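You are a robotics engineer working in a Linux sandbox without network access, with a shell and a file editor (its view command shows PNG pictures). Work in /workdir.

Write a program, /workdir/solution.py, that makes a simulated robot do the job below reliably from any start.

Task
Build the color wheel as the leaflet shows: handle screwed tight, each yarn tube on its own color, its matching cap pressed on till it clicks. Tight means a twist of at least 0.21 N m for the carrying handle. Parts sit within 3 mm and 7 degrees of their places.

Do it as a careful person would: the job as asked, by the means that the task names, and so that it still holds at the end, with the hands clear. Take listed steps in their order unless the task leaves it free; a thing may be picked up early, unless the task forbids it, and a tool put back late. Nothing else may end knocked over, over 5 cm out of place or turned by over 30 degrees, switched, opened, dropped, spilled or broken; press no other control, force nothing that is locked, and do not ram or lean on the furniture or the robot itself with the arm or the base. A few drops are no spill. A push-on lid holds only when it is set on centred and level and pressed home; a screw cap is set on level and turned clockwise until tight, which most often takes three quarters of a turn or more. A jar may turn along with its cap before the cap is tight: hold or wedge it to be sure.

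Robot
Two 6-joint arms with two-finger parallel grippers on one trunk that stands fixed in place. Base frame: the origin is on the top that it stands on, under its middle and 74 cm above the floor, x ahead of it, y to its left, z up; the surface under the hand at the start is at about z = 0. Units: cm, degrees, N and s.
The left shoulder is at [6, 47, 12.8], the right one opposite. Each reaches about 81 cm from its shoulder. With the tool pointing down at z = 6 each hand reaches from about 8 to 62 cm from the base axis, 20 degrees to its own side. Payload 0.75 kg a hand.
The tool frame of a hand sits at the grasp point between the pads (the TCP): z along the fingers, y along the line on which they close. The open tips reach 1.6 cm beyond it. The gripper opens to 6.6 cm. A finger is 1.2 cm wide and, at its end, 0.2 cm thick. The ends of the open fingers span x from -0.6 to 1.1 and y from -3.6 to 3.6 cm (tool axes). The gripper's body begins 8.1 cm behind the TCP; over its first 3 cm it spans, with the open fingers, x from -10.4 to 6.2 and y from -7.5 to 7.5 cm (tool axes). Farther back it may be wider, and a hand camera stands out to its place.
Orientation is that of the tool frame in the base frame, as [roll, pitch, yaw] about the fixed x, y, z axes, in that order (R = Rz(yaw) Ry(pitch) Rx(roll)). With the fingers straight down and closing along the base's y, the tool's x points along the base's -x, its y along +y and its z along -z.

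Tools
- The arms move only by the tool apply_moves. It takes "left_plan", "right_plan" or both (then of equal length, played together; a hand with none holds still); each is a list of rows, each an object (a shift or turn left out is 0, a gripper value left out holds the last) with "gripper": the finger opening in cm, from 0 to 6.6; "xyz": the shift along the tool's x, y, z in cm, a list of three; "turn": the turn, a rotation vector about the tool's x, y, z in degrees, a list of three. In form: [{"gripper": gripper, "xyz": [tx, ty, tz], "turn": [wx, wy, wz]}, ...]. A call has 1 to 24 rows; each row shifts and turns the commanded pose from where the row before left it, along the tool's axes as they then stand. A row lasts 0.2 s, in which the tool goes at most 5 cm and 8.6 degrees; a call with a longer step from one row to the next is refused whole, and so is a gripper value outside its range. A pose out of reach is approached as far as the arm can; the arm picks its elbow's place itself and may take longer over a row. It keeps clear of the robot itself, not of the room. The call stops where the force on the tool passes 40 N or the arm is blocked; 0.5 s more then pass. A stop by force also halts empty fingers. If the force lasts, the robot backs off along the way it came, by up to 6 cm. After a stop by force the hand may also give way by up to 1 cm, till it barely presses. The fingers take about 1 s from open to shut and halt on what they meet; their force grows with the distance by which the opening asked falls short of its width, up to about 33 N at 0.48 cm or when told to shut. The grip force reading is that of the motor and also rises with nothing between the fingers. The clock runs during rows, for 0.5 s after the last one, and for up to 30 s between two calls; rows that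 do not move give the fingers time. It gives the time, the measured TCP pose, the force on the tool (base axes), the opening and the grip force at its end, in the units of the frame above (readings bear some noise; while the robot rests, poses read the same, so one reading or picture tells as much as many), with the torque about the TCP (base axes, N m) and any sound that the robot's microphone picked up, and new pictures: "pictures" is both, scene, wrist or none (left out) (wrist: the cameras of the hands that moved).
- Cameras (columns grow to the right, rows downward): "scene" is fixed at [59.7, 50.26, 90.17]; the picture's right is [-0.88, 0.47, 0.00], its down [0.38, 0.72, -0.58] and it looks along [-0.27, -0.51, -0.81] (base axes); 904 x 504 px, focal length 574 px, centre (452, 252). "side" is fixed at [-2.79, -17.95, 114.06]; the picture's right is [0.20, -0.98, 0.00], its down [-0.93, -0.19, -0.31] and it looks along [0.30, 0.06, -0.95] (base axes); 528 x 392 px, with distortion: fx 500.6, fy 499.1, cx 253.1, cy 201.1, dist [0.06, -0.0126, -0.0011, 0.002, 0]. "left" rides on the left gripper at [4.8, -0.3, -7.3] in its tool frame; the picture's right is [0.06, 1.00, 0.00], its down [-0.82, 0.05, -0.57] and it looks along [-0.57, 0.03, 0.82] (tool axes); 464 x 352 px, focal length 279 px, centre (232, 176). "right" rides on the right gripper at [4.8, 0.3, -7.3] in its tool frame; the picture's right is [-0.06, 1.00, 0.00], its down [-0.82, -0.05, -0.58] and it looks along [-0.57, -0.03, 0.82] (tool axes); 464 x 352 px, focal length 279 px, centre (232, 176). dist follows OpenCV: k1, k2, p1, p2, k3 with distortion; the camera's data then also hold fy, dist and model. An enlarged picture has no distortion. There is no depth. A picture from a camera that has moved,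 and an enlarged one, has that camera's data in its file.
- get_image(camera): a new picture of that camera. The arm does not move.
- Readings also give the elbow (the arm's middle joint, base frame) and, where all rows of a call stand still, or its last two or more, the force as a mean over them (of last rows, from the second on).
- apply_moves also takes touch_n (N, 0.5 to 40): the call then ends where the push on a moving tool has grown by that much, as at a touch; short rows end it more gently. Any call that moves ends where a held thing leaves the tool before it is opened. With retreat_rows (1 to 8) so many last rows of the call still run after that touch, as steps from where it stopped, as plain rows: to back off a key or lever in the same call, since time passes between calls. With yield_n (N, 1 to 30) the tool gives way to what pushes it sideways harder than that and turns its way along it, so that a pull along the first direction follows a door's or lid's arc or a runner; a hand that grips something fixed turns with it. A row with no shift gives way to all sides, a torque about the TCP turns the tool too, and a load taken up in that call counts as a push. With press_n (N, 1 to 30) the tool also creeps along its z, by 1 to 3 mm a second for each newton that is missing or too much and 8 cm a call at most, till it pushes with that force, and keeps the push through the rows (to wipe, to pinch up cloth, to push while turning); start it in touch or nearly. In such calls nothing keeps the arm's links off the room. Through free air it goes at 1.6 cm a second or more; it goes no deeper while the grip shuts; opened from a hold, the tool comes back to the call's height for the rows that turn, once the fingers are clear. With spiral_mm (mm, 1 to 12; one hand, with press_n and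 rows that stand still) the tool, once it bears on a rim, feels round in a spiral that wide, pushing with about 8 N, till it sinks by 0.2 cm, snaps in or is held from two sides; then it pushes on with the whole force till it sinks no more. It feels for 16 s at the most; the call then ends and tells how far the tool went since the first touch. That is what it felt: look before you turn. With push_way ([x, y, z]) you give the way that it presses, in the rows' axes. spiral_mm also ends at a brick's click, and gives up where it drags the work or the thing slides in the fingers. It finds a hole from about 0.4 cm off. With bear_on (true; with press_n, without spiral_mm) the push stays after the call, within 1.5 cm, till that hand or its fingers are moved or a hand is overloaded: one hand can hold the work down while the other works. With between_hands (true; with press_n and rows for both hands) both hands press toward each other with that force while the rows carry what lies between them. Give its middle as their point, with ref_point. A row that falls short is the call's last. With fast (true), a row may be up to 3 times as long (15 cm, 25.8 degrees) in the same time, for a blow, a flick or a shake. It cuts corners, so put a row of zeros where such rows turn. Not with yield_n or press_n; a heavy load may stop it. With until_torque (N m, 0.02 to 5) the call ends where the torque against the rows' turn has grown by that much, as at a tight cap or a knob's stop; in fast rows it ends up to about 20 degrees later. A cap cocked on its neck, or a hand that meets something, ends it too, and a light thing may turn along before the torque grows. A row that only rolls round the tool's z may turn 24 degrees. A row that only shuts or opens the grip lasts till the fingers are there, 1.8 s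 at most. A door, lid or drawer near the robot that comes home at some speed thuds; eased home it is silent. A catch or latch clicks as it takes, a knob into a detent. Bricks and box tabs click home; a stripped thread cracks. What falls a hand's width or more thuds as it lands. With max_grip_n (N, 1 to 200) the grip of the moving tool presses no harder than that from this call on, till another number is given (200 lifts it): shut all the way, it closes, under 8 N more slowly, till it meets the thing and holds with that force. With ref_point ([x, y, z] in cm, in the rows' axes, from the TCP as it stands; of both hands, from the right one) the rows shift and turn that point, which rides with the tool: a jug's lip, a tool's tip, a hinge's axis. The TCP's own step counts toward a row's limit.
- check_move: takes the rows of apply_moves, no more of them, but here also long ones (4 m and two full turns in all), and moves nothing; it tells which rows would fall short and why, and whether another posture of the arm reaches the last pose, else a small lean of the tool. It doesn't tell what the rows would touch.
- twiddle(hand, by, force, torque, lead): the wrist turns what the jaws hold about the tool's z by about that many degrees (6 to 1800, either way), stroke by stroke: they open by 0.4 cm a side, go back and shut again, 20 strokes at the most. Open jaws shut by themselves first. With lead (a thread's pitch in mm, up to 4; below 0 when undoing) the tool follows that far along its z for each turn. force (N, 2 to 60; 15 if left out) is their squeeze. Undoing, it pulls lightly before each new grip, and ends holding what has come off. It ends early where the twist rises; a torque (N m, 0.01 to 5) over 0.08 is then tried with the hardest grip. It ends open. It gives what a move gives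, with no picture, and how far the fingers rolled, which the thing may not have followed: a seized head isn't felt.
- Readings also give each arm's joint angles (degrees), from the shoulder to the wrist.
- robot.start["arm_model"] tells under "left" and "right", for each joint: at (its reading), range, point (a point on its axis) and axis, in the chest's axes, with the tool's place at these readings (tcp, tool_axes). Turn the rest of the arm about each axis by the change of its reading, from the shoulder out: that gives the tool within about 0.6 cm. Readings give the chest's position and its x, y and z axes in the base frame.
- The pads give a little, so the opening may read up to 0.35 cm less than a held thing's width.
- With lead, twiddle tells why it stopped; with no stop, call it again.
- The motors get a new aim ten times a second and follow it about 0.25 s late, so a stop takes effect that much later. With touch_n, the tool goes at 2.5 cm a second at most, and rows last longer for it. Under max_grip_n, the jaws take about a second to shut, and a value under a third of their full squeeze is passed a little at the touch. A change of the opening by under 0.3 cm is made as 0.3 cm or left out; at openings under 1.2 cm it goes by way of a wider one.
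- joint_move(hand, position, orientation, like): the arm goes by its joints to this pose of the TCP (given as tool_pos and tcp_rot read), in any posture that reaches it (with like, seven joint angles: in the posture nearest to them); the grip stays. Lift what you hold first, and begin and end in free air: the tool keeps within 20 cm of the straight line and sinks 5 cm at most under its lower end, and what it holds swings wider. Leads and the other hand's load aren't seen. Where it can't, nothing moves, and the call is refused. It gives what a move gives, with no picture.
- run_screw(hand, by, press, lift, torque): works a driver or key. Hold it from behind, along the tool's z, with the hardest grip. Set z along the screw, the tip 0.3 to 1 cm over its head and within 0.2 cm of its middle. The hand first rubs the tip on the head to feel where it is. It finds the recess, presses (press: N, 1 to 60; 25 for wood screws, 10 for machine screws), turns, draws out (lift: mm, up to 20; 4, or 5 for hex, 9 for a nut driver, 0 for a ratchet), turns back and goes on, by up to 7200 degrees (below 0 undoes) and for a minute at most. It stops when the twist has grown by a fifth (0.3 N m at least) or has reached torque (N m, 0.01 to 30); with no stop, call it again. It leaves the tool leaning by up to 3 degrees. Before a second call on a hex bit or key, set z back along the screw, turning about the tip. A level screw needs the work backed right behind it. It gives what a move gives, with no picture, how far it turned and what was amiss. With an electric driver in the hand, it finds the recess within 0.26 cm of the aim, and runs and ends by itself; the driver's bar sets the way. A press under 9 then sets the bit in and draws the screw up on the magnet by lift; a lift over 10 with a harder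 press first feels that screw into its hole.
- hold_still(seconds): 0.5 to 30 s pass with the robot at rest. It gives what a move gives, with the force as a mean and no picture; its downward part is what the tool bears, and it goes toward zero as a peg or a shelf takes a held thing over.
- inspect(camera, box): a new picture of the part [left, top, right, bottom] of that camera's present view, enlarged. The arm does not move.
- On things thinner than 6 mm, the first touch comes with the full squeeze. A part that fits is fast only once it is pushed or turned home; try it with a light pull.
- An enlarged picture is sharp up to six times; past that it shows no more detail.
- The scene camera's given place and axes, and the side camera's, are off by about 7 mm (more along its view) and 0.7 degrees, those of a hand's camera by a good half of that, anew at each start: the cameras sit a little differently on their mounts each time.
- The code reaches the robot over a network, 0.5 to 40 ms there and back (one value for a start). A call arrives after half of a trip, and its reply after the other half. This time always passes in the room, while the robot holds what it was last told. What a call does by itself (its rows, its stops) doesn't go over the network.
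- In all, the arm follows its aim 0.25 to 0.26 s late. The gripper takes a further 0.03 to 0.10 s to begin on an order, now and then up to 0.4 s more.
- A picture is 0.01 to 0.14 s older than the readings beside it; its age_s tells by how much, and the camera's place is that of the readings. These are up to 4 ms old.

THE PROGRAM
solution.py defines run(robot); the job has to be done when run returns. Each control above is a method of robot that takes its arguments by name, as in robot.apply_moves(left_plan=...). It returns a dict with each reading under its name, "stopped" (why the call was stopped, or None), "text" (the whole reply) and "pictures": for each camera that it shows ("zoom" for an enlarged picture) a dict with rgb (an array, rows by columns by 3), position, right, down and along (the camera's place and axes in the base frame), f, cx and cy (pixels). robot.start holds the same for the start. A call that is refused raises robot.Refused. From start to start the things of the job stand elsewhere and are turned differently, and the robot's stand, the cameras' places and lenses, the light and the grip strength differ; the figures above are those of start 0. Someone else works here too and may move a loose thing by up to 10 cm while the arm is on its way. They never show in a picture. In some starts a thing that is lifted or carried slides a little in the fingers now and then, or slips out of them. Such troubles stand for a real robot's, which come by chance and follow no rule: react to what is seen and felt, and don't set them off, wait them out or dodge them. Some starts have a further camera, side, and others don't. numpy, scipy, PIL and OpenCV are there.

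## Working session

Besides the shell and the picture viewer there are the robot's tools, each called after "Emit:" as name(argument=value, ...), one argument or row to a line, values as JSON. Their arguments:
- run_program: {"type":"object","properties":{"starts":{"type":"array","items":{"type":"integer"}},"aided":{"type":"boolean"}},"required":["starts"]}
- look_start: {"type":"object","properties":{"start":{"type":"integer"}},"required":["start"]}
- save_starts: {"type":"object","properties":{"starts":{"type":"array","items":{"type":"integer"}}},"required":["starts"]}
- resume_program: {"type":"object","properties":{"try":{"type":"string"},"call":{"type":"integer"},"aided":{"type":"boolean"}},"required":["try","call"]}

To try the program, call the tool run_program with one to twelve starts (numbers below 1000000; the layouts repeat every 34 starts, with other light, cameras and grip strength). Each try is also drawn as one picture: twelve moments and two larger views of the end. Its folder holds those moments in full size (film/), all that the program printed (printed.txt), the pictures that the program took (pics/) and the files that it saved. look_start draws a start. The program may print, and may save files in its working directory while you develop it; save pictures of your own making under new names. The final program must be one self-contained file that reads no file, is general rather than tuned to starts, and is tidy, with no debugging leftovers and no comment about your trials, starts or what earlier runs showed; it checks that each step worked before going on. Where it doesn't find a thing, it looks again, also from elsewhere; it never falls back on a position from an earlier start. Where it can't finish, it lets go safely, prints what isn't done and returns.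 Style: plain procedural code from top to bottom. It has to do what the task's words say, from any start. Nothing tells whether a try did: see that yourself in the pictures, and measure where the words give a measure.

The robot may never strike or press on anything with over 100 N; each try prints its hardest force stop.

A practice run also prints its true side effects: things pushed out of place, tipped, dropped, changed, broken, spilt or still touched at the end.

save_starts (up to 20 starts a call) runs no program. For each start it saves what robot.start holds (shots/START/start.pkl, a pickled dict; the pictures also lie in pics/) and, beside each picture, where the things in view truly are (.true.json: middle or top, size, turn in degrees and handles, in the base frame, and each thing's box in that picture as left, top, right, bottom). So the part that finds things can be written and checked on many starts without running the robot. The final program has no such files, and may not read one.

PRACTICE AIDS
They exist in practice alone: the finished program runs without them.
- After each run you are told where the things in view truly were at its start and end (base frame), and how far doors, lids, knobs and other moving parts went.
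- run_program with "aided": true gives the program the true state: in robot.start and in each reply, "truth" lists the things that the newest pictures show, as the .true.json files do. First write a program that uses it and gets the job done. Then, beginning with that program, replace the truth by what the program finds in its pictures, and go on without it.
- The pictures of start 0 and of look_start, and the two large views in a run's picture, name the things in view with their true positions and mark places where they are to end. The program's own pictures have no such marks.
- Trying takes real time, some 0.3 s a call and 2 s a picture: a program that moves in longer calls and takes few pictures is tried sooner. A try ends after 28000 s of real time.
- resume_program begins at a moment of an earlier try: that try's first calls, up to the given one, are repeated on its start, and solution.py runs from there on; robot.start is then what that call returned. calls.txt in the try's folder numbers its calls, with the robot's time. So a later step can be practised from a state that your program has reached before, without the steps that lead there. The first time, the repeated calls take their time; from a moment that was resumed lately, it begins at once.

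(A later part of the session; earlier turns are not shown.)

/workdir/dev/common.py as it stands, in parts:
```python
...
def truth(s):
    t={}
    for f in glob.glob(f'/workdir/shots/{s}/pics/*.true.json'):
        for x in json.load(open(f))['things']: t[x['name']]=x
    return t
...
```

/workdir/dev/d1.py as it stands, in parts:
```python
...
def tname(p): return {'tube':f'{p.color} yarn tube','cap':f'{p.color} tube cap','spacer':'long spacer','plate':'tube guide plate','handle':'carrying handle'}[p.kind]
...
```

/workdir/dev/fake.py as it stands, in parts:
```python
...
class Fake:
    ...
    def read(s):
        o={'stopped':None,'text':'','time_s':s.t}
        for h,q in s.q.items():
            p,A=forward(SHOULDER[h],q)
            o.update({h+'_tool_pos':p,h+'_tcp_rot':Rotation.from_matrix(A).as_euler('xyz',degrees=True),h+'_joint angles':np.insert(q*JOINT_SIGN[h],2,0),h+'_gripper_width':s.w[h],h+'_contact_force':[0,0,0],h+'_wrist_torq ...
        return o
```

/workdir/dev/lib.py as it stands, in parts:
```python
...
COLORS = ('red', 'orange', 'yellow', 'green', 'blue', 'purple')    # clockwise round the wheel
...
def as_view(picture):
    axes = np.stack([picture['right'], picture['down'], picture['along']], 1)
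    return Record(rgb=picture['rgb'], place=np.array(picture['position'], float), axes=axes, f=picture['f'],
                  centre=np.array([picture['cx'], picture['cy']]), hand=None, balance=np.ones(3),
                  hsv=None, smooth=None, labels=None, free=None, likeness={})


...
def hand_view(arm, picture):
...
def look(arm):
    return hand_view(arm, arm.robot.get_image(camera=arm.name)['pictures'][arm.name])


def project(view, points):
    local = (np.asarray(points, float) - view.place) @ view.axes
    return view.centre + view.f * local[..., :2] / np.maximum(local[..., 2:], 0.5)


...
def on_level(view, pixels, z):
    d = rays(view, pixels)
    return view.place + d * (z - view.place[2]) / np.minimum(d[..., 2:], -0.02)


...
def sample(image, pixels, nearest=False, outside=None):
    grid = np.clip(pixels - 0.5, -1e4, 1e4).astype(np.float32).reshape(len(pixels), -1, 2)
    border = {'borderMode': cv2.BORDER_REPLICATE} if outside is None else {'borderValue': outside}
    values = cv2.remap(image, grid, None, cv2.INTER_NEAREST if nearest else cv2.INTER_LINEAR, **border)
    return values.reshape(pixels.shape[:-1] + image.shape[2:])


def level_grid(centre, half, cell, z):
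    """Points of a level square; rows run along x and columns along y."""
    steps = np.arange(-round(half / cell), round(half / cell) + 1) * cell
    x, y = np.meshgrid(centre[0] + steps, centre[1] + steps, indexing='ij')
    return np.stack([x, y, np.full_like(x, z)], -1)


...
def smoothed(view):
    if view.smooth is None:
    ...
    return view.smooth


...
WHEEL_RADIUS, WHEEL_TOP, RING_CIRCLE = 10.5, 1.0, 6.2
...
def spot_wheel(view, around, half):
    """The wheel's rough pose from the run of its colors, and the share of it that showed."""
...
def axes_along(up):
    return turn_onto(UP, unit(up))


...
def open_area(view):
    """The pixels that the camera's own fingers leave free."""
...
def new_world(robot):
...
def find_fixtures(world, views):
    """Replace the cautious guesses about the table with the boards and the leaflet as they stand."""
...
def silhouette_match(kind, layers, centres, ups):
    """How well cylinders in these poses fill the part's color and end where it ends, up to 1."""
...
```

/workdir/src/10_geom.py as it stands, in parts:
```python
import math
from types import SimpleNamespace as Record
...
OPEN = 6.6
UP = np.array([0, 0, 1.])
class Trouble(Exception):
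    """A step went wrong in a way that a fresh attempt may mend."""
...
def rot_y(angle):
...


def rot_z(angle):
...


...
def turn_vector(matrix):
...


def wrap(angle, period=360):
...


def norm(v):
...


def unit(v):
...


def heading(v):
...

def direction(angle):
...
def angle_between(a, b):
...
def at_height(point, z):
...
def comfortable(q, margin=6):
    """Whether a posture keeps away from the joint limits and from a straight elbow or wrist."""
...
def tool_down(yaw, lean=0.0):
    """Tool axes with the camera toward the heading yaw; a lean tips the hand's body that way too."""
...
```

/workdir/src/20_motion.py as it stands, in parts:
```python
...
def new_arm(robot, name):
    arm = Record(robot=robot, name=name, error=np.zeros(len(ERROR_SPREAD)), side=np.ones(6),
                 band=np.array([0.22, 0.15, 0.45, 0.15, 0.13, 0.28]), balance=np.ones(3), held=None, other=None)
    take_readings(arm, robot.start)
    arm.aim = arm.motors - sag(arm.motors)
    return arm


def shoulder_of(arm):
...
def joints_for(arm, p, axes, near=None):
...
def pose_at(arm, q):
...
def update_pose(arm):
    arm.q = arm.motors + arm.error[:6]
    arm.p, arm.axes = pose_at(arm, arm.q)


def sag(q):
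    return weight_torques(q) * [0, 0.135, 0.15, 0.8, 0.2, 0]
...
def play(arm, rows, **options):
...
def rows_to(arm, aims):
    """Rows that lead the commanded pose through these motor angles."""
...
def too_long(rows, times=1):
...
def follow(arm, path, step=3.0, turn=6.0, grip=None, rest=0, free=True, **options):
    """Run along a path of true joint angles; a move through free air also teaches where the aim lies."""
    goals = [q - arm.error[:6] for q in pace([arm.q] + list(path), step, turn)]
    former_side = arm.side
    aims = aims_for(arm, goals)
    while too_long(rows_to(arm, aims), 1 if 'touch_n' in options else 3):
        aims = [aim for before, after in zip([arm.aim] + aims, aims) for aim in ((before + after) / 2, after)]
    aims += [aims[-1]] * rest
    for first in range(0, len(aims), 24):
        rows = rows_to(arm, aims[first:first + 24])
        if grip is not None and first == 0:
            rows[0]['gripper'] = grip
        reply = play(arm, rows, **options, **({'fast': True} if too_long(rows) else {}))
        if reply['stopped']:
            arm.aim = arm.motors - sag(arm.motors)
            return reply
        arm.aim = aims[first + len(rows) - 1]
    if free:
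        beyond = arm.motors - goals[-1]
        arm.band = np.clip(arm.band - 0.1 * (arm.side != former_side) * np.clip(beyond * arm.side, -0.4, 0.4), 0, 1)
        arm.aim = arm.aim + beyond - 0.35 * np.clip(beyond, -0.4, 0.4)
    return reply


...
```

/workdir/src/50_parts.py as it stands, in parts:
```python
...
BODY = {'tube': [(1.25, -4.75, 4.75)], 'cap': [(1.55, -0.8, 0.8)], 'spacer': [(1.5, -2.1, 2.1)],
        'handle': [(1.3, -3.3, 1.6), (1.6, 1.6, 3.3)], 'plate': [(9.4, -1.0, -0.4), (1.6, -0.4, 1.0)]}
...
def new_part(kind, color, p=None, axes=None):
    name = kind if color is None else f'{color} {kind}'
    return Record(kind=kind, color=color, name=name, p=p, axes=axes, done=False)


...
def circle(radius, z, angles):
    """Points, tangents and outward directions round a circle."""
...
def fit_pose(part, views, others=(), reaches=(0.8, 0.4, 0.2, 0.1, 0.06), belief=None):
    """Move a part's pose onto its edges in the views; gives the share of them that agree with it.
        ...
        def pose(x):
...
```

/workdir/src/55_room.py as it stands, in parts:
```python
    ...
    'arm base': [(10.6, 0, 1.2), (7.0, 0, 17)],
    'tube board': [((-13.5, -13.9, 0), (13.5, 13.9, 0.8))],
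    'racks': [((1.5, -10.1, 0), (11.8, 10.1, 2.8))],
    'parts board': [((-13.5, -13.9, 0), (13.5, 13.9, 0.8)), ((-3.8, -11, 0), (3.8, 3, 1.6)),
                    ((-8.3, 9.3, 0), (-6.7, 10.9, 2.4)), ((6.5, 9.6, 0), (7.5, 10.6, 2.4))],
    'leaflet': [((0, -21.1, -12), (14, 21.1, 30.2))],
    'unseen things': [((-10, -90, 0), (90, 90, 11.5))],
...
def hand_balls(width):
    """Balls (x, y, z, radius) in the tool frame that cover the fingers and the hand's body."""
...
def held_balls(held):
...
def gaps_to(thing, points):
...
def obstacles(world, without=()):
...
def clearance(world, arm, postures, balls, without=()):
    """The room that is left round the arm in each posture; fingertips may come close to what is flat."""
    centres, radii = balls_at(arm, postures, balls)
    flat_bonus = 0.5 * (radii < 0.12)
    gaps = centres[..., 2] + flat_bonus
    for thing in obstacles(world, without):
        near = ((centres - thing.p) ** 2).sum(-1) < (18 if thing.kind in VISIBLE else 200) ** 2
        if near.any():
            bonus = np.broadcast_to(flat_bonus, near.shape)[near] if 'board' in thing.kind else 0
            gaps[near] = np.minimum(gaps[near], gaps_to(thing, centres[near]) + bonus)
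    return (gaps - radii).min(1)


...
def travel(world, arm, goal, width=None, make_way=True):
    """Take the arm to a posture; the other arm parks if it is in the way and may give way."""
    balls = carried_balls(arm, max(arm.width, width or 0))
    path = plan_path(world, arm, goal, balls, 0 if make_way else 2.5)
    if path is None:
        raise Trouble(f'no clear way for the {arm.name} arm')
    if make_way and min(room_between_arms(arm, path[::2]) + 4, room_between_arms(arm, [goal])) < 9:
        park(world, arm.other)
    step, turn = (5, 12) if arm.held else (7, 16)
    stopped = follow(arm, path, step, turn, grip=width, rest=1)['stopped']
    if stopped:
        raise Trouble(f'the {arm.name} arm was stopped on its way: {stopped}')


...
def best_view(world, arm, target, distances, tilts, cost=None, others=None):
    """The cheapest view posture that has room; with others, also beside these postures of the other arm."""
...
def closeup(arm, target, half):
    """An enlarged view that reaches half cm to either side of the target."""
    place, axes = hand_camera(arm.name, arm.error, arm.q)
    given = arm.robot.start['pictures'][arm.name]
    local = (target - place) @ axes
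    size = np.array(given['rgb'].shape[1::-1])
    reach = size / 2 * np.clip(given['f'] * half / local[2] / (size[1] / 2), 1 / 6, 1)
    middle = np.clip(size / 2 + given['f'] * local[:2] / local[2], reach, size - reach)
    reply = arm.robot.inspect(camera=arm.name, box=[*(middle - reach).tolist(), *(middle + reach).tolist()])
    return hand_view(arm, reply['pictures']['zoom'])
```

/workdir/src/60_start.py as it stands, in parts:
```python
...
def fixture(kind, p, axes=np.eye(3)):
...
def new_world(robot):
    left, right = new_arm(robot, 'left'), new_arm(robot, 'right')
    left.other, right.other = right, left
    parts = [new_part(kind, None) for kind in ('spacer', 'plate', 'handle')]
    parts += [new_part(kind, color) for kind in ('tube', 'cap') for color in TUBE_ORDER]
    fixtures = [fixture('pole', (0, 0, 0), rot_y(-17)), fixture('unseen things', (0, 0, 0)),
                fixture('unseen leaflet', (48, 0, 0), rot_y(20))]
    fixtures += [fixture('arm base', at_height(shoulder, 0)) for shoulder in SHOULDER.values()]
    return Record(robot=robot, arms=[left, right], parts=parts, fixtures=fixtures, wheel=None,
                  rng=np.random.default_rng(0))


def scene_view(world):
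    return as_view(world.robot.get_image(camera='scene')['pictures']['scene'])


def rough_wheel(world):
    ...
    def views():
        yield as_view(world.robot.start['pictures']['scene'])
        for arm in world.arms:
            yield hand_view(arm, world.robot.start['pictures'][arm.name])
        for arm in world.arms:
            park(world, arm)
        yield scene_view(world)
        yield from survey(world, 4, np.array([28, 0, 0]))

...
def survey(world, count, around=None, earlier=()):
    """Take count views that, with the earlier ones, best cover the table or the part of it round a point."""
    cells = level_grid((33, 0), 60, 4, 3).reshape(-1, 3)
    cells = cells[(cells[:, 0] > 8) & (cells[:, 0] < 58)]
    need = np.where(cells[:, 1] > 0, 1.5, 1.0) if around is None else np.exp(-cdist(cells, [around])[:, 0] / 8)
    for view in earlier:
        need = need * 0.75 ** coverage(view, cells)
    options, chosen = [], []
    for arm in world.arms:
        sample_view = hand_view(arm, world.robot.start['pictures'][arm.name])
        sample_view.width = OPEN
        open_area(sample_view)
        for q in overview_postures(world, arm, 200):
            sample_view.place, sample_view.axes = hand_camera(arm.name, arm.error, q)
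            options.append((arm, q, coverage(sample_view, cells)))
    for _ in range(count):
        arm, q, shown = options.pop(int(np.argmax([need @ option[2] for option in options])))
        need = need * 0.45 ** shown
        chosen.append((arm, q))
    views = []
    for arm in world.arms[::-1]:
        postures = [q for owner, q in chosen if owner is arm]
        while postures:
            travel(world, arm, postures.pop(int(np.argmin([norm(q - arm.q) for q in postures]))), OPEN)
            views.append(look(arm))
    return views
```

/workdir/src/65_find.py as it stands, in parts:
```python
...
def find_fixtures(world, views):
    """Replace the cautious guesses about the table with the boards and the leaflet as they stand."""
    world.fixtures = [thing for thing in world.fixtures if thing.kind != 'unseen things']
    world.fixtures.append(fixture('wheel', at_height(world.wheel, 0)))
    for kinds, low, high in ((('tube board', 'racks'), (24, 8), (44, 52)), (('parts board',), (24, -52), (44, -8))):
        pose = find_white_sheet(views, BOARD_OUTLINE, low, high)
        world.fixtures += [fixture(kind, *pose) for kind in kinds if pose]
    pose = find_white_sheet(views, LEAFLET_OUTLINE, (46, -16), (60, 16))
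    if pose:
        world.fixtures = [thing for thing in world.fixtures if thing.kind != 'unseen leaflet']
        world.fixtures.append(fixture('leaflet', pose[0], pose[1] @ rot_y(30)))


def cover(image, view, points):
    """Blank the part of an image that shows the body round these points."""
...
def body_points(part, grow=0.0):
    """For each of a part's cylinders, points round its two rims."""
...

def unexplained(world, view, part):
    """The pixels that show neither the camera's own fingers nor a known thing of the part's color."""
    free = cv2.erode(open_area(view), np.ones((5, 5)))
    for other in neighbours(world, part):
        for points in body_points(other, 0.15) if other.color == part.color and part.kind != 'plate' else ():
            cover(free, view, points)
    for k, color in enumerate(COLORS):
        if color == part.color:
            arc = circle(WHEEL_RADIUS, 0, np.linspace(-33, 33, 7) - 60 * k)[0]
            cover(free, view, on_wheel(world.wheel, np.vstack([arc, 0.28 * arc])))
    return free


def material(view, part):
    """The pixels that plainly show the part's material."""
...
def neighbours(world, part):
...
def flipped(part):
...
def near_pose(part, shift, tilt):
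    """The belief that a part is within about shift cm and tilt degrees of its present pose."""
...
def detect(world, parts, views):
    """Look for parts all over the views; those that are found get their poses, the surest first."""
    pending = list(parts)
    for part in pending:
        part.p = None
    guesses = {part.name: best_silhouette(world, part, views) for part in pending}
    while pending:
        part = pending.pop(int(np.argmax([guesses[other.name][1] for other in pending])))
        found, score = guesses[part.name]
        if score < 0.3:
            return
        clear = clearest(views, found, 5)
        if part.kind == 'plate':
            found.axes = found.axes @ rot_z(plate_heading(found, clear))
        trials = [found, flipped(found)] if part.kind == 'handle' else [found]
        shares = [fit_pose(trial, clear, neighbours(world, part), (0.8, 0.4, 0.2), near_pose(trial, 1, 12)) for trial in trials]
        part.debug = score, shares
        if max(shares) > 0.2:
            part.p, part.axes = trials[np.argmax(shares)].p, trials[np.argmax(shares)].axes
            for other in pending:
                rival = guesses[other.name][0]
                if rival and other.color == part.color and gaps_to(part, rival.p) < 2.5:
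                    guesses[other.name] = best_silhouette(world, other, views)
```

```bash
cd /workdir/src; python - <<'E'
import re
def sub(f,a,b):
    s=open(f).read(); assert s.count(a)==1,(f,a,s.count(a)); open(f,'w').write(s.replace(a,b))
sub('20_motion.py',"""balance=np.ones(3), held=None, other=None)
""","""balance=np.ones(3), held=None, other=None,
                 first_picture=robot.start['pictures'][name])
""")
sub('20_motion.py',"""    arm.p, arm.axes = pose_at(arm, arm.q)
""","""    arm.p, arm.axes = pose_at(arm, arm.q)
    if arm.held:
        arm.held.part.p, arm.held.part.axes = arm.p + arm.axes @ arm.held.p, arm.axes @ arm.held.axes
""")
sub('20_motion.py',"""        reply = play(arm, rows, **options, **({'fast': True} if too_long(rows) else {}))
        if reply['stopped']:
            arm.aim = arm.motors - sag(arm.motors)
            return reply
""","""        reply = play(arm, rows, **options, **({'fast': True} if too_long(rows) else {}))
        if reply['stopped']:
            arm.aim = arm.motors - sag(arm.motors)
            if 'until_torque' in options:
                return reply
            raise Trouble(f'the {arm.name} arm was stopped: {reply["stopped"]}')
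""")
sub('20_motion.py',"too_long(rows_to(arm, aims), 1 if 'touch_n' in options else 3)","too_long(rows_to(arm, aims), 1 if options else 3)")
sub('55_room.py',"""    stopped = follow(arm, path, step, turn, grip=width, rest=1)['stopped']
    if stopped:
        raise Trouble(f'the {arm.name} arm was stopped on its way: {stopped}')
""","""    follow(arm, path, step, turn, grip=width, rest=1)
""")
sub('55_room.py',"given = arm.robot.start['pictures'][arm.name]","given = arm.first_picture")
sub('60_start.py',"yield hand_view(arm, world.robot.start['pictures'][arm.name])","yield hand_view(arm, arm.first_picture)")
sub('60_start.py',"sample_view = hand_view(arm, world.robot.start['pictures'][arm.name])","sample_view = hand_view(arm, arm.first_picture)")
sub('60_start.py',"""    options, chosen = [], []
    for arm in world.arms:
""","""    options, chosen = [], []
    for arm in free_arms(world):
""")
sub('60_start.py',"""def scene_view(world):""","""def free_arms(world):
    return [arm for arm in world.arms if not arm.held]


def scene_view(world):""")
sub('60_start.py',"""wheel=None,
                  rng""","""wheel=None,
                  spacer=parts[0], plate=parts[1], handle=parts[2], strays=[], rng""")
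sub('50_parts.py',"return Record(kind=kind, color=color, name=name, p=p, axes=axes, done=False)","return Record(kind=kind, color=color, name=name, p=p, axes=axes, done=False, oriented=False, last=None, shunned=[])")
sub('65_find.py',"        part.debug = score, shares\n","")
sub('65_find.py',"""def unexplained(world, view, part):""","""def unexplained(world, view, part, grow=0.15):""")
sub('65_find.py',"body_points(other, 0.15) if","body_points(other, grow) if")
sub('65_find.py',"""    for part in pending:
        part.p = None
""","""    for part in pending:
        part.p, part.oriented = None, False
""")
E
cat > 68_check.py <<'E'


# ---------------------------------------------------------------- keeping track of things

def lose(part, last):
    part.p, part.last, part.done, part.shunned = None, at_height(last, 0), False, []


def search(world):
    """Look for the lost parts, first round where they were last and then all over the table."""
    views = []
    for count in (4, 8, 8):
        lost = [part for part in world.parts if part.p is None]
        if not lost:
            return
        views += survey(world, count, lost[0].last if count == 4 else None, views)
        detect(world, lost, views)


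def upright(part):
    return part.axes[2, 2] > math.cos(math.radians(7))


def refit(world, part, views, shift=0.8):
    """Bring a loose part's pose up to date from close views; it is lost if they do not show it there."""
    starts = [part.axes]
    if part.kind == 'cap' and part.axes[2, 2] > 0.6:
        starts += [np.eye(3)] + [rot_z(angle) @ rot_y(25) for angle in range(0, 360, 90)]
    trials = [new_part(part.kind, part.color, part.p, axes) for axes in starts]
    reaches = [reach for reach in (1.4, 0.8, 0.4, 0.2, 0.1, 0.06) if reach < 2 * shift]
    shares = [fit_pose(trial, views, neighbours(world, part), reaches, near_pose(trial, shift, 8))
              + 0.05 * upright(trial) for trial in trials]
    best = trials[int(np.argmax(shares))]
    if max(shares) < 0.5:
        lose(part, part.p)
        raise Trouble(f'the {part.name} is not where it was')
    if upright(best) and part.kind != 'plate':
        best.axes = np.eye(3)
        fit_pose(best, views, neighbours(world, part), (0.2, 0.1, 0.06), near_pose(best, shift, 0.2))
    part.p, part.axes = best.p, best.axes


def refit_in_hand(world, arm):
    """Measure with the hand's own camera how its part sits between the fingers."""
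    part = arm.held.part
    view = look(arm)
    p, axes = view.tool
    trial = new_part(part.kind, part.color, part.p, part.axes)
    near = near_pose(part, 0.5, 8)

    def belief(centre, turned):
        return [(centre - p) @ axes[:, 1] / 0.1, turned[:, 2] @ axes[:, 1] / 0.02, *near(centre, turned)]

    if fit_pose(trial, [view], (), belief=belief) > 0.45:
        arm.held = hold_between(p, axes, part, trial)
        update_pose(arm)
    return view


def hold_between(p, axes, part, pose):
    return Record(part=part, p=(pose.p - p) @ axes, axes=axes.T @ pose.axes, spoilt=False)


def watch_for_strays(world, view, around):
    """Notice loose parts that have come near a point, by patches of their color that nothing accounts for."""
    for color in COLORS:
        probe = new_part('cap', color)
        free = unexplained(world, view, probe, 1.0)
        if world.plate.p is not None:
            cover(free, view, np.vstack(body_points(world.plate, 1.0)))
        _, _, stats, middles = cv2.connectedComponentsWithStats(material(view, probe) * free)
        for area, middle in zip(stats[1:, cv2.CC_STAT_AREA], middles[1:]):
            spot = on_level(view, middle, 2)
            if (area * (norm(spot - view.place) / view.f) ** 2 > 2 and norm((spot - around)[:2]) < 10
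                    and all(gaps_to(thing, spot) > 1 for thing in world.fixtures if 'leaflet' in thing.kind)
                    and all(norm(spot - earlier) > 4 for earlier in world.strays)):
                world.strays.append(spot)
                for part in obstacles(world):
                    if part.color == color and not part.done:
                        lose(part, spot)
                raise Trouble(f'something {color} has come in the way')


def openness(view, tube, end):
    """How much one end of a tube looks like the open one, where the bare wall runs on far past the yarn."""
    eye = (view.place - tube.p) @ tube.axes

    def changes(points):
        steps = np.diff(sample(smoothed(view), project(view, tube.p + points @ tube.axes.T)).mean(-2), axis=0)
        return steps - steps.mean(0)

    def past_yarn(lengths):
        return (end * (4.165 + lengths) - 0.185)[:, None] * UP

    half = math.degrees(math.acos(1.25 / math.hypot(eye[0], eye[1])))
    sides = circle(1, 0, heading(eye) + np.array([-half, half]))[0]
    across = np.arange(1.1, 1.42, 0.015)[:, None, None, None] * sides[:, None]
    near, far = (changes(across + past_yarn(np.linspace(*span, 12))) for span in ((-0.1, 0.2), (0.42, 0.68)))
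    arc = circle(1.2, 0, heading(eye) + 180 * (eye[2] * end > 4.75) + np.arange(-60, 61, 5))[0]
    bottom = np.linalg.norm(changes(arc + past_yarn(np.arange(0.22, 0.52, 0.015))[:, None]), axis=-1).max()
    wall = np.clip((near * far).sum() / norm(near) ** 2, 0, 1) + min(norm(far) / norm(near), 1.2)
    return wall - 0.5 * math.log(bottom + 0.002)


def right_way_round(world, part, view):
    """The evidence in a close view that the part's top is the end taken for it; below 0 it is the other."""
    if part.kind == 'tube':
        return openness(view, part, 1) - openness(view, part, -1)
    trials = [Record(**vars(part)), flipped(part)]
    kept, turned = (fit_pose(trial, [view], neighbours(world, part), belief=near_pose(trial, 0.5, 8)) for trial in trials)
    return 12 * (kept - turned)


def examine(world, part):
    """Tell the top of a lying part from its bottom, with as many close views as it takes."""
    arm = min(world.arms, key=lambda arm: norm(part.p - shoulder_of(arm)))
    evidence, places = 0.0, []

    def cost(place):
        return (4 * abs(unit(place - part.p) @ part.axes[:, 2]) + norm(place - part.p) / 20
                + sum(3 * math.exp(-norm(place - earlier) / 5) for earlier in places))

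    while abs(evidence) < 1.8 and len(places) < 3:
        q = best_view(world, arm, part.p, (15, 18, 23), (5, 20, 40), cost)
        if q is None:
            raise Trouble(f'there is no good view of the {part.name}')
        travel(world, arm, q, OPEN)
        view = closeup(arm, part.p, 6)
        refit(world, part, [view])
        evidence += right_way_round(world, part, view)
        places.append(view.place)
    if evidence < 0:
        part.axes = flipped(part).axes
    part.oriented = True
E
cat > 70_grasp.py <<'E'


# ---------------------------------------------------------------- choosing grasps
#
# A hold is a part's pose in the tool frame. The fingers close across the part's axis, at some
# height along it; the hold's lean is the angle between that axis and the tool's. A stance is a
# way for an arm to take or leave a part in a given pose with a given hold.

GRIP_HEIGHTS = {'spacer': (1.1, 0), 'plate': (0.5,), 'handle': (2.4, 0.3), 'tube': (3.3, 1.5, 0), 'cap': (0.1,)}
GRIP_FORCE = {'spacer': 20, 'plate': 30, 'handle': 24, 'tube': 20, 'cap': 20}
SEAT_HEIGHT = {'spacer': 3.1, 'plate': 6.2, 'handle': 11.0, 'tube': 5.75, 'cap': 10.0}
ENTRY = {'spacer': 7.5, 'plate': 3.3, 'handle': 0.8, 'tube': 4.8, 'cap': 1.3}       # first touch, over the seat
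SEATING_LEAN = {'spacer': 30, 'plate': 30, 'handle': 0, 'tube': 20, 'cap': 20}
LEANS = (0, 10, -10, 20, -20, 30, -30, 45, -45, 60, -60, 90, -90, 120, -120, 135, -135)
BACK = 6


def new_hold(part, lean, height):
    axes = tool_down(30, lean).T
    return Record(part=part, p=np.array([0, 0, 1]) - height * axes[:, 2], axes=axes, spoilt=False)


def lean_of(hold):
    return angle_between(hold.axes[:, 2], np.array([0, 0, -1]))


def thickness(hold):
    """The part's width where the fingers touch it."""
    height = (np.array([0, 0, 1]) - hold.p) @ hold.axes[:, 2]
    return 2 * min(BODY[hold.part.kind], key=lambda shape: max(shape[1] - height, height - shape[2]) + shape[0] / 5)[0]


def tool_for(hold, p, axes):
    """The tool pose that puts the held part in a pose."""
    tool = axes @ hold.axes.T
    return p - tool @ hold.p, tool


def seat_of(world, part):
    """The pose in which a part is to end."""
    if part.color is None:
        return at_height(world.wheel, SEAT_HEIGHT[part.kind]), rot_z(world.wheel[2])
    angle = world.wheel[2] - 60 * COLORS.index(part.color)
    angle += wrap(heading(world.plate.axes[:, 0]) - angle, 60)
    return at_height(world.plate.p + RING_CIRCLE * direction(angle), SEAT_HEIGHT[part.kind]), np.eye(3)


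def find_stance(world, arm, hold, p, axes, rise=3, liking=None):
    """The best stance from which the hand can both back away open and rise with the part; or None."""
    part = hold.part
    if part.kind != 'plate':
        axes = rot_z(heading(axes[:, 2])) @ rot_y(angle_between(axes[:, 2], UP))
    options = []
    for spin in range(0, 360, 60 if part.kind == 'plate' else 15):
        tcp, tool = tool_for(hold, p, axes @ rot_z(spin))
        if tool[2, 2] > -0.4 or abs(tool[2, 1]) > 0.45 or not comfortable(joints_for(arm, tcp, tool)):
            continue
        way = [joints_for(arm, tcp + shift, tool) for shift in (*np.outer((0, 1.5, 3.5, BACK), -tool[:, 2]), rise * UP)]
        if all(comfortable(q, 3) for q in way):
            cost = 0.5 * max(map(strain, way)) + 4 * abs(tool[2, 1]) + (liking(tool) if liking else 0)
            options.append((cost, way, tool))
    best = None
    for cost, way, tool in sorted(options, key=lambda option: option[0]):
        for extra, gap in ((0, 2.4), (0.5, 1.2)):
            if best and cost + extra > best.cost:
                continue
            width = thickness(hold) + gap
            room = clearance(world, arm, way, hand_balls(width), [part]).min()
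            total = cost + extra + 3 * max(0, 1.2 - room) ** 2
            if room > 0.1 and (best is None or total < best.cost):
                best = Record(arm=arm, hold=hold, cost=total, p=p, axes=tool @ hold.axes, tool=tool, width=width,
                              q=way[0], back=way[-2], above=way[-1])
    return best


def seating_stance(world, arm, hold):
    """The stance that seats the held part, turned so that the other arm can look across the fingers."""
    part = hold.part
    if hold.spoilt or lean_of(hold) > SEATING_LEAN[part.kind] + (5 if part.kind == 'handle' else 9):
        return None
    p, axes = seat_of(world, part)
    watcher = unit(at_height(shoulder_of(arm.other) - p, 0))
    stance = find_stance(world, arm, hold, p, axes, ENTRY[part.kind] + 2.5,
                         lambda tool: 1.5 * (tool[:, 0] @ watcher) ** 2 + (lean_of(hold) / 25) ** 2)
    return stance


def taking_stances(world, part):
    """The best stance for each arm and hold in which the part can be taken from where it is."""
    stances = []
    rise = max(3, SEAT_HEIGHT[part.kind] + ENTRY[part.kind] + 1 - part.p[2]) if on_the_wheel(world, part) else 3

    def liking(tool):
        return sum(3 * math.exp(-norm(turn_vector(tool.T @ failed)) / 25) for failed in part.shunned)

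    poses = [part.axes, flipped(part).axes] if part.kind == 'spacer' else [part.axes]
    for lean in LEANS[:7] if part.kind == 'plate' or upright(part) and part.kind == 'tube' else LEANS:
        for rank, height in enumerate(GRIP_HEIGHTS[part.kind]):
            hold = new_hold(part, lean, height)
            for arm, axes in itertools.product(world.arms, poses) if held_balls(hold)[:, 2].min() > -5.5 else ():
                stance = find_stance(world, arm, hold, part.p, axes, rise, liking)
                if stance:
                    stance.cost += 0.6 * rank + 2 * (1 + stance.tool[2, 2])
                    stances.append(stance)
    return sorted(stances, key=lambda stance: stance.cost)


def on_the_wheel(world, part):
    return norm((part.p - world.wheel)[:2]) < RING_CIRCLE + 1


def free_spots(world, part):
    """Level places on the table or the boards for a part to stand on, with the room round each."""
    spots = level_grid((30, 0), 54, 2, 0).reshape(-1, 3)
    spots = spots[(spots[:, 0] > 9) & (spots[:, 0] < 50)]
    radius = BODY[part.kind][0][0]
    level = np.ones(len(spots), bool)
    for board in (thing for thing in world.fixtures if 'board' in thing.kind):
        beyond = (np.abs((spots - board.p) @ board.axes)[:, :2] - [13.5, 13.9]).max(1)
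        level &= np.abs(beyond) > radius + 1.2
        spots[beyond < 0, 2] = 0.8
    things = obstacles(world, [part])
    room = np.min([gaps_to(thing, spots + 0.9 * UP) for thing in things if thing.kind != 'tube board'
                   and thing.kind != 'parts board'] + [gaps_to(fixture('pegs', thing.p, thing.axes), spots + 0.9 * UP)
                                                       for thing in things if thing.kind == 'parts board'], 0) - radius
    keep = level & (room > 1.5)
    return spots[keep], room[keep]


def likely_spots(world, part, giver, taker, count):
    """A few free spots that suit both the arm that puts the part down and the one that takes it next."""
    spots, room = free_spots(world, part)
    cost = 0.08 * np.maximum(7 - room, 0) ** 2 + cdist(spots, [part.p])[:, 0] / 60 + spots[:, 2]
    for arm, easy in ((giver, 52), (taker, 48)):
        reach = cdist(spots[:, :2], [shoulder_of(arm)[:2]])[:, 0]
        cost += (np.maximum(reach - easy, 0) / 7) ** 2 + (np.maximum(34 - reach, 0) / 7) ** 2
    chosen = []
    for _ in range(count if len(spots) else 0):
        chosen.append(spots[cost.argmin()])
        cost += 3 * np.exp(-cdist(spots, chosen[-1:])[:, 0] / 3)
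    return chosen


def plan_move(world, part, takes):
    """Choose one of the stances that take a part, and the one that leaves it: on its seat or on the way there."""
    plans = []
    for take in takes:
        seating = seating_stance(world, take.arm, take.hold)
        if seating:
            plans.append((take.cost + seating.cost, take, seating, True))
    holds = [new_hold(part, lean, GRIP_HEIGHTS[part.kind][0]) for lean in LEANS[:7]]
    finals = sorted(filter(None, (seating_stance(world, arm, hold) for arm in world.arms for hold in holds)),
                    key=lambda stance: stance.cost)
    if not finals:
        raise Trouble(f'neither arm reaches the place of the {part.name}')
    radius, bottom = BODY[part.kind][0][:2]
    for rest, lift, penalty in ((np.eye(3), -bottom, 2.5), (rot_y(90), radius, 25)):
        for giver in world.arms:
            mine = [take for take in takes if take.arm is giver and (lean_of(take.hold) < 72) == (penalty < 25)][:8]
            for spot in likely_spots(world, part, giver, finals[0].arm, 8) if mine else ():
                least = min((plan[0] for plan in plans), default=math.inf) - penalty
                if mine[0].cost + finals[0].cost > least:
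                    break
                p = spot + lift * UP
                nexts = ((final, find_stance(world, final.arm, final.hold, p, rest)) for final in finals[:4])
                onward = min((final.cost + take.cost for final, take in nexts if take), default=12)
                for take in (take for take in mine if take.cost + onward < least):
                    for turn in (0,) if penalty < 25 else range(0, 360, 45):
                        leave = find_stance(world, giver, take.hold, p, rot_z(turn) @ rest)
                        if leave:
                            plans.append((penalty + take.cost + leave.cost + onward, take, leave, False))
    if not plans:
        raise Trouble(f'there is no way to move the {part.name}')
    return min(plans, key=lambda plan: plan[0])[1:]
E
sed -i 's/^import math$/import itertools\nimport math/' 10_geom.py
python - <<'E'
def sub(f,a,b):
    s=open(f).read(); assert s.count(a)==1,(f,a,s.count(a)); open(f,'w').write(s.replace(a,b))
sub('55_room.py',"""    'parts board': [((-13.5, -13.9, 0), (13.5, 13.9, 0.8)), ((-3.8, -11, 0), (3.8, 3, 1.6)),
                    ((-8.3, 9.3, 0), (-6.7, 10.9, 2.4)), ((6.5, 9.6, 0), (7.5, 10.6, 2.4))],
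""","""    'pegs': [((-3.8, -11, 0), (3.8, 3, 1.6)), ((-8.3, 9.3, 0), (-6.7, 10.9, 2.4)), ((6.5, 9.6, 0), (7.5, 10.6, 2.4))],
""")
sub('55_room.py',"'tube board': [","'board': [")
sub('55_room.py',"if 'board' in thing.kind else 0","if thing.kind in ('board', 'pegs') else 0")
sub('65_find.py',"((('tube board', 'racks'), (24, 8), (44, 52)), (('parts board',), (24, -52), (44, -8)))","((('board', 'racks'), (24, 8), (44, 52)), (('board', 'pegs'), (24, -52), (44, -8)))")
sub('70_grasp.py',"if 'board' in thing.kind):","if thing.kind == 'board'):")
sub('70_grasp.py',"""    things = obstacles(world, [part])
    room = np.min([gaps_to(thing, spots + 0.9 * UP) for thing in things if thing.kind != 'tube board'
                   and thing.kind != 'parts board'] + [gaps_to(fixture('pegs', thing.p, thing.axes), spots + 0.9 * UP)
                                                       for thing in things if thing.kind == 'parts board'], 0) - radius
""","""    room = np.min([gaps_to(thing, spots + 0.7 * UP) for thing in obstacles(world, [part]) if thing.kind != 'board'], 0)
    room -= radius
""")
sub('70_grasp.py',"""    stance = find_stance(world, arm, hold, p, axes, ENTRY[part.kind] + 2.5,
                         lambda tool: 1.5 * (tool[:, 0] @ watcher) ** 2 + (lean_of(hold) / 25) ** 2)
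    return stance
""","""    return find_stance(world, arm, hold, p, axes, ENTRY[part.kind] + 2.5,
                       lambda tool: 1.5 * (tool[:, 0] @ watcher) ** 2 + (lean_of(hold) / 25) ** 2)
""")
E
cd ../dev; python build.py; python - <<'E'
import common as cm
T=cm.truth(0)
for k in ('color wheel base','red yarn tube','tube guide plate','carrying handle','blue tube cap'): print(T[k])
E
```

```text
{'name': 'color wheel base', 'centre': [25.8, -11.4, 4.3], 'size': [21.0, 21.0, 8.5], 'yaw': -7.0, 'tilt': 0, 'foot_top_z': [0.0, 8.5], 'box': [0, 0, 64, 76]}
{'name': 'red yarn tube', 'centre': [44.0, 0.8, 1.2], 'size': [2.5, 2.5, 9.5], 'yaw': 2.0, 'tilt': 90, 'foot_top_z': [-0.5, 3.0], 'box': [121, 139, 154, 161]}
{'name': 'tube guide plate', 'centre': [39.0, -49.4, 2.3], 'size': [18.8, 16.3, 2.0], 'yaw': -179.0, 'tilt': 5, 'foot_top_z': [0.5, 4.1]}
{'name': 'carrying handle', 'centre': [45.3, -33.0, 2.3], 'size': [3.2, 3.2, 6.6], 'yaw': -119.0, 'tilt': 87, 'foot_top_z': [0.5, 4.1]}
{'name': 'blue tube cap', 'centre': [22.6, 34.6, 1.4], 'size': [3.1, 3.1, 1.6], 'yaw': 148.0, 'tilt': 26, 'foot_top_z': [-0.3, 3.0]}
```

```bash
cd /workdir/dev; cat > w1.py <<'E'
# approximate worlds of the 34 layouts from the start pictures and truth
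from d1 import *
def make(s):
    w=new_world(Fake(s)); T=cm.truth(s); st=w.robot.start
    V=[as_view(st['pictures']['scene'])]+[hand_view(a,a.first_picture) for a in w.arms]
    wh,_=spot_wheel(V[0],T['color wheel base']['centre'],3); w.wheel=np.array([*T['color wheel base']['centre'][:2],wh[2]])
    find_fixtures(w,V[:1])
    for p in w.parts:
        t=T.get(tname(p))
        if t is None: continue
        p.p=np.array(t['centre'],float); p.axes=np.eye(3); p.oriented=True
        if t['tilt']>6:
            ups=np.array([rot_z(h)@rot_y(t['tilt'])[:,2] for h in range(0,360,10)])
            L=[(v,material(v,p).astype(np.float32),open_area(v)) for v in V]
            sc=np.max([silhouette_match(p.kind,L,p.p+d+0*ups,ups) for d in level_grid((0,0),1,.5,0).reshape(-1,3)],0)
            up=ups[sc.argmax()]
            brd=[f for f in w.fixtures if f.kind=='racks']
            if p.kind=='tube' and t['tilt']>85 and brd and (p.p-brd[0].p)[:2]@up[:2]<0: up=-up
            if p.kind=='cap' and brd:
                loc=(p.p-brd[0].p)@brd[0].axes; k=int(abs(loc[1])-13.9>abs(loc[0])-13.5)
                up=rot_z(heading(brd[0].axes[:,k]*np.sign(loc[k])))@rot_y(t['tilt'])[:,2]
            p.axes=axes_along(up)
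    return w
if __name__=='__main__':
    W={}
    for s in range(34):
        w=make(s); W[s]=(w.wheel,w.fixtures,w.parts)
        print(s,[(f.kind[:4],f.p[:2].round(0).tolist()) for f in w.fixtures if f.kind in('racks','pegs','leaflet')],[p.name for p in w.parts if p.p is None])
    pickle.dump(W,open('worlds.pkl','wb'))
E
python w1.py
```

```text
0 [('rack', [33.0, 22.0]), ('leaf', [56.0, -14.0])] []
1 [('rack', [33.0, 32.0]), ('pegs', [33.0, -27.0]), ('leaf', [61.0, -4.0])] []
2 [('rack', [32.0, 19.0]), ('pegs', [33.0, -45.0]), ('leaf', [48.0, -13.0])] []
3 [('rack', [35.0, 15.0]), ('pegs', [34.0, -47.0]), ('leaf', [54.0, -4.0])] []
4 [('rack', [32.0, 29.0]), ('pegs', [33.0, -33.0]), ('leaf', [50.0, -2.0])] []
5 [('rack', [34.0, 40.0]), ('pegs', [34.0, -22.0]), ('leaf', [52.0, 6.0])] []
6 [('rack', [35.0, 25.0]), ('pegs', [35.0, -37.0]), ('leaf', [52.0, -12.0])] []
7 [('rack', [34.0, 21.0]), ('pegs', [32.0, -42.0]), ('leaf', [51.0, -16.0])] []
8 [('rack', [33.0, 41.0]), ('pegs', [32.0, -24.0]), ('leaf', [50.0, 8.0])] []
9 [('rack', [35.0, 30.0]), ('pegs', [34.0, -32.0]), ('leaf', [52.0, 4.0])] []
10 [('rack', [35.0, 25.0]), ('pegs', [35.0, -41.0]), ('leaf', [53.0, -2.0])] []
11 [('rack', [33.0, 20.0]), ('pegs', [32.0, -41.0]), ('leaf', [58.0, 14.0])] []
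12 [('rack', [26.0, 20.0]), ('pegs', [33.0, -41.0]), ('leaf', [52.0, -12.0])] []
13 [('rack', [34.0, 24.0]), ('pegs', [26.0, -50.0]), ('leaf', [52.0, -7.0])] []
14 [('rack', [33.0, 40.0]), ('pegs', [33.0, -22.0]), ('leaf', [50.0, 10.0])] []
15 [('rack', [30.0, 19.0]), ('pegs', [34.0, -43.0]), ('leaf', [51.0, -11.0])] []
16 [('rack', [37.0, 19.0]), ('pegs', [34.0, -43.0]), ('leaf', [56.0, 10.0])] []
17 [('rack', [32.0, 29.0]), ('pegs', [31.0, -34.0]), ('leaf', [54.0, 6.0])] []
18 [('rack', [34.0, 20.0]), ('pegs', [37.0, -42.0]), ('leaf', [49.0, -14.0])] []
19 [('rack', [37.0, 18.0]), ('pegs', [35.0, -43.0]), ('leaf', [54.0, -9.0])] []
20 [('rack', [33.0, 20.0]), ('pegs', [34.0, -40.0]), ('leaf', [50.0, -5.0])] []
21 [('rack', [34.0, 19.0]), ('pegs', [35.0, -45.0]), ('leaf', [51.0, -17.0])] []
22 [('rack', [34.0, 20.0]), ('pegs', [35.0, -42.0]), ('leaf', [57.0, -5.0])] []
23 [('rack', [34.0, 33.0]), ('pegs', [35.0, -27.0]), ('leaf', [57.0, -10.0])] []
24 [('rack', [36.0, 27.0]), ('pegs', [36.0, -36.0]), ('leaf', [54.0, -8.0])] []
25 [('rack', [34.0, 35.0]), ('pegs', [32.0, -30.0]), ('leaf', [50.0, 2.0])] []
26 [('rack', [27.0, 41.0]), ('pegs', [33.0, -44.0]), ('leaf', [50.0, -14.0])] []
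27 [('rack', [35.0, 28.0]), ('pegs', [34.0, -35.0]), ('leaf', [52.0, 11.0])] []
28 [('rack', [34.0, 21.0]), ('pegs', [36.0, -40.0]), ('leaf', [51.0, -12.0])] []
29 [('rack', [31.0, 19.0]), ('pegs', [30.0, -44.0]), ('leaf', [46.0, -5.0])] []
30 [('pegs', [35.0, -47.0]), ('leaf', [53.0, -15.0])] []
31 [('rack', [35.0, 27.0]), ('pegs', [36.0, -38.0]), ('leaf', [52.0, -4.0])] []
32 [('rack', [34.0, 25.0]), ('pegs', [34.0, -43.0]), ('leaf', [51.0, -5.0])] []
33 [('rack', [33.0, 40.0]), ('pegs', [32.0, -22.0]), ('leaf', [50.0, 10.0])] []
```

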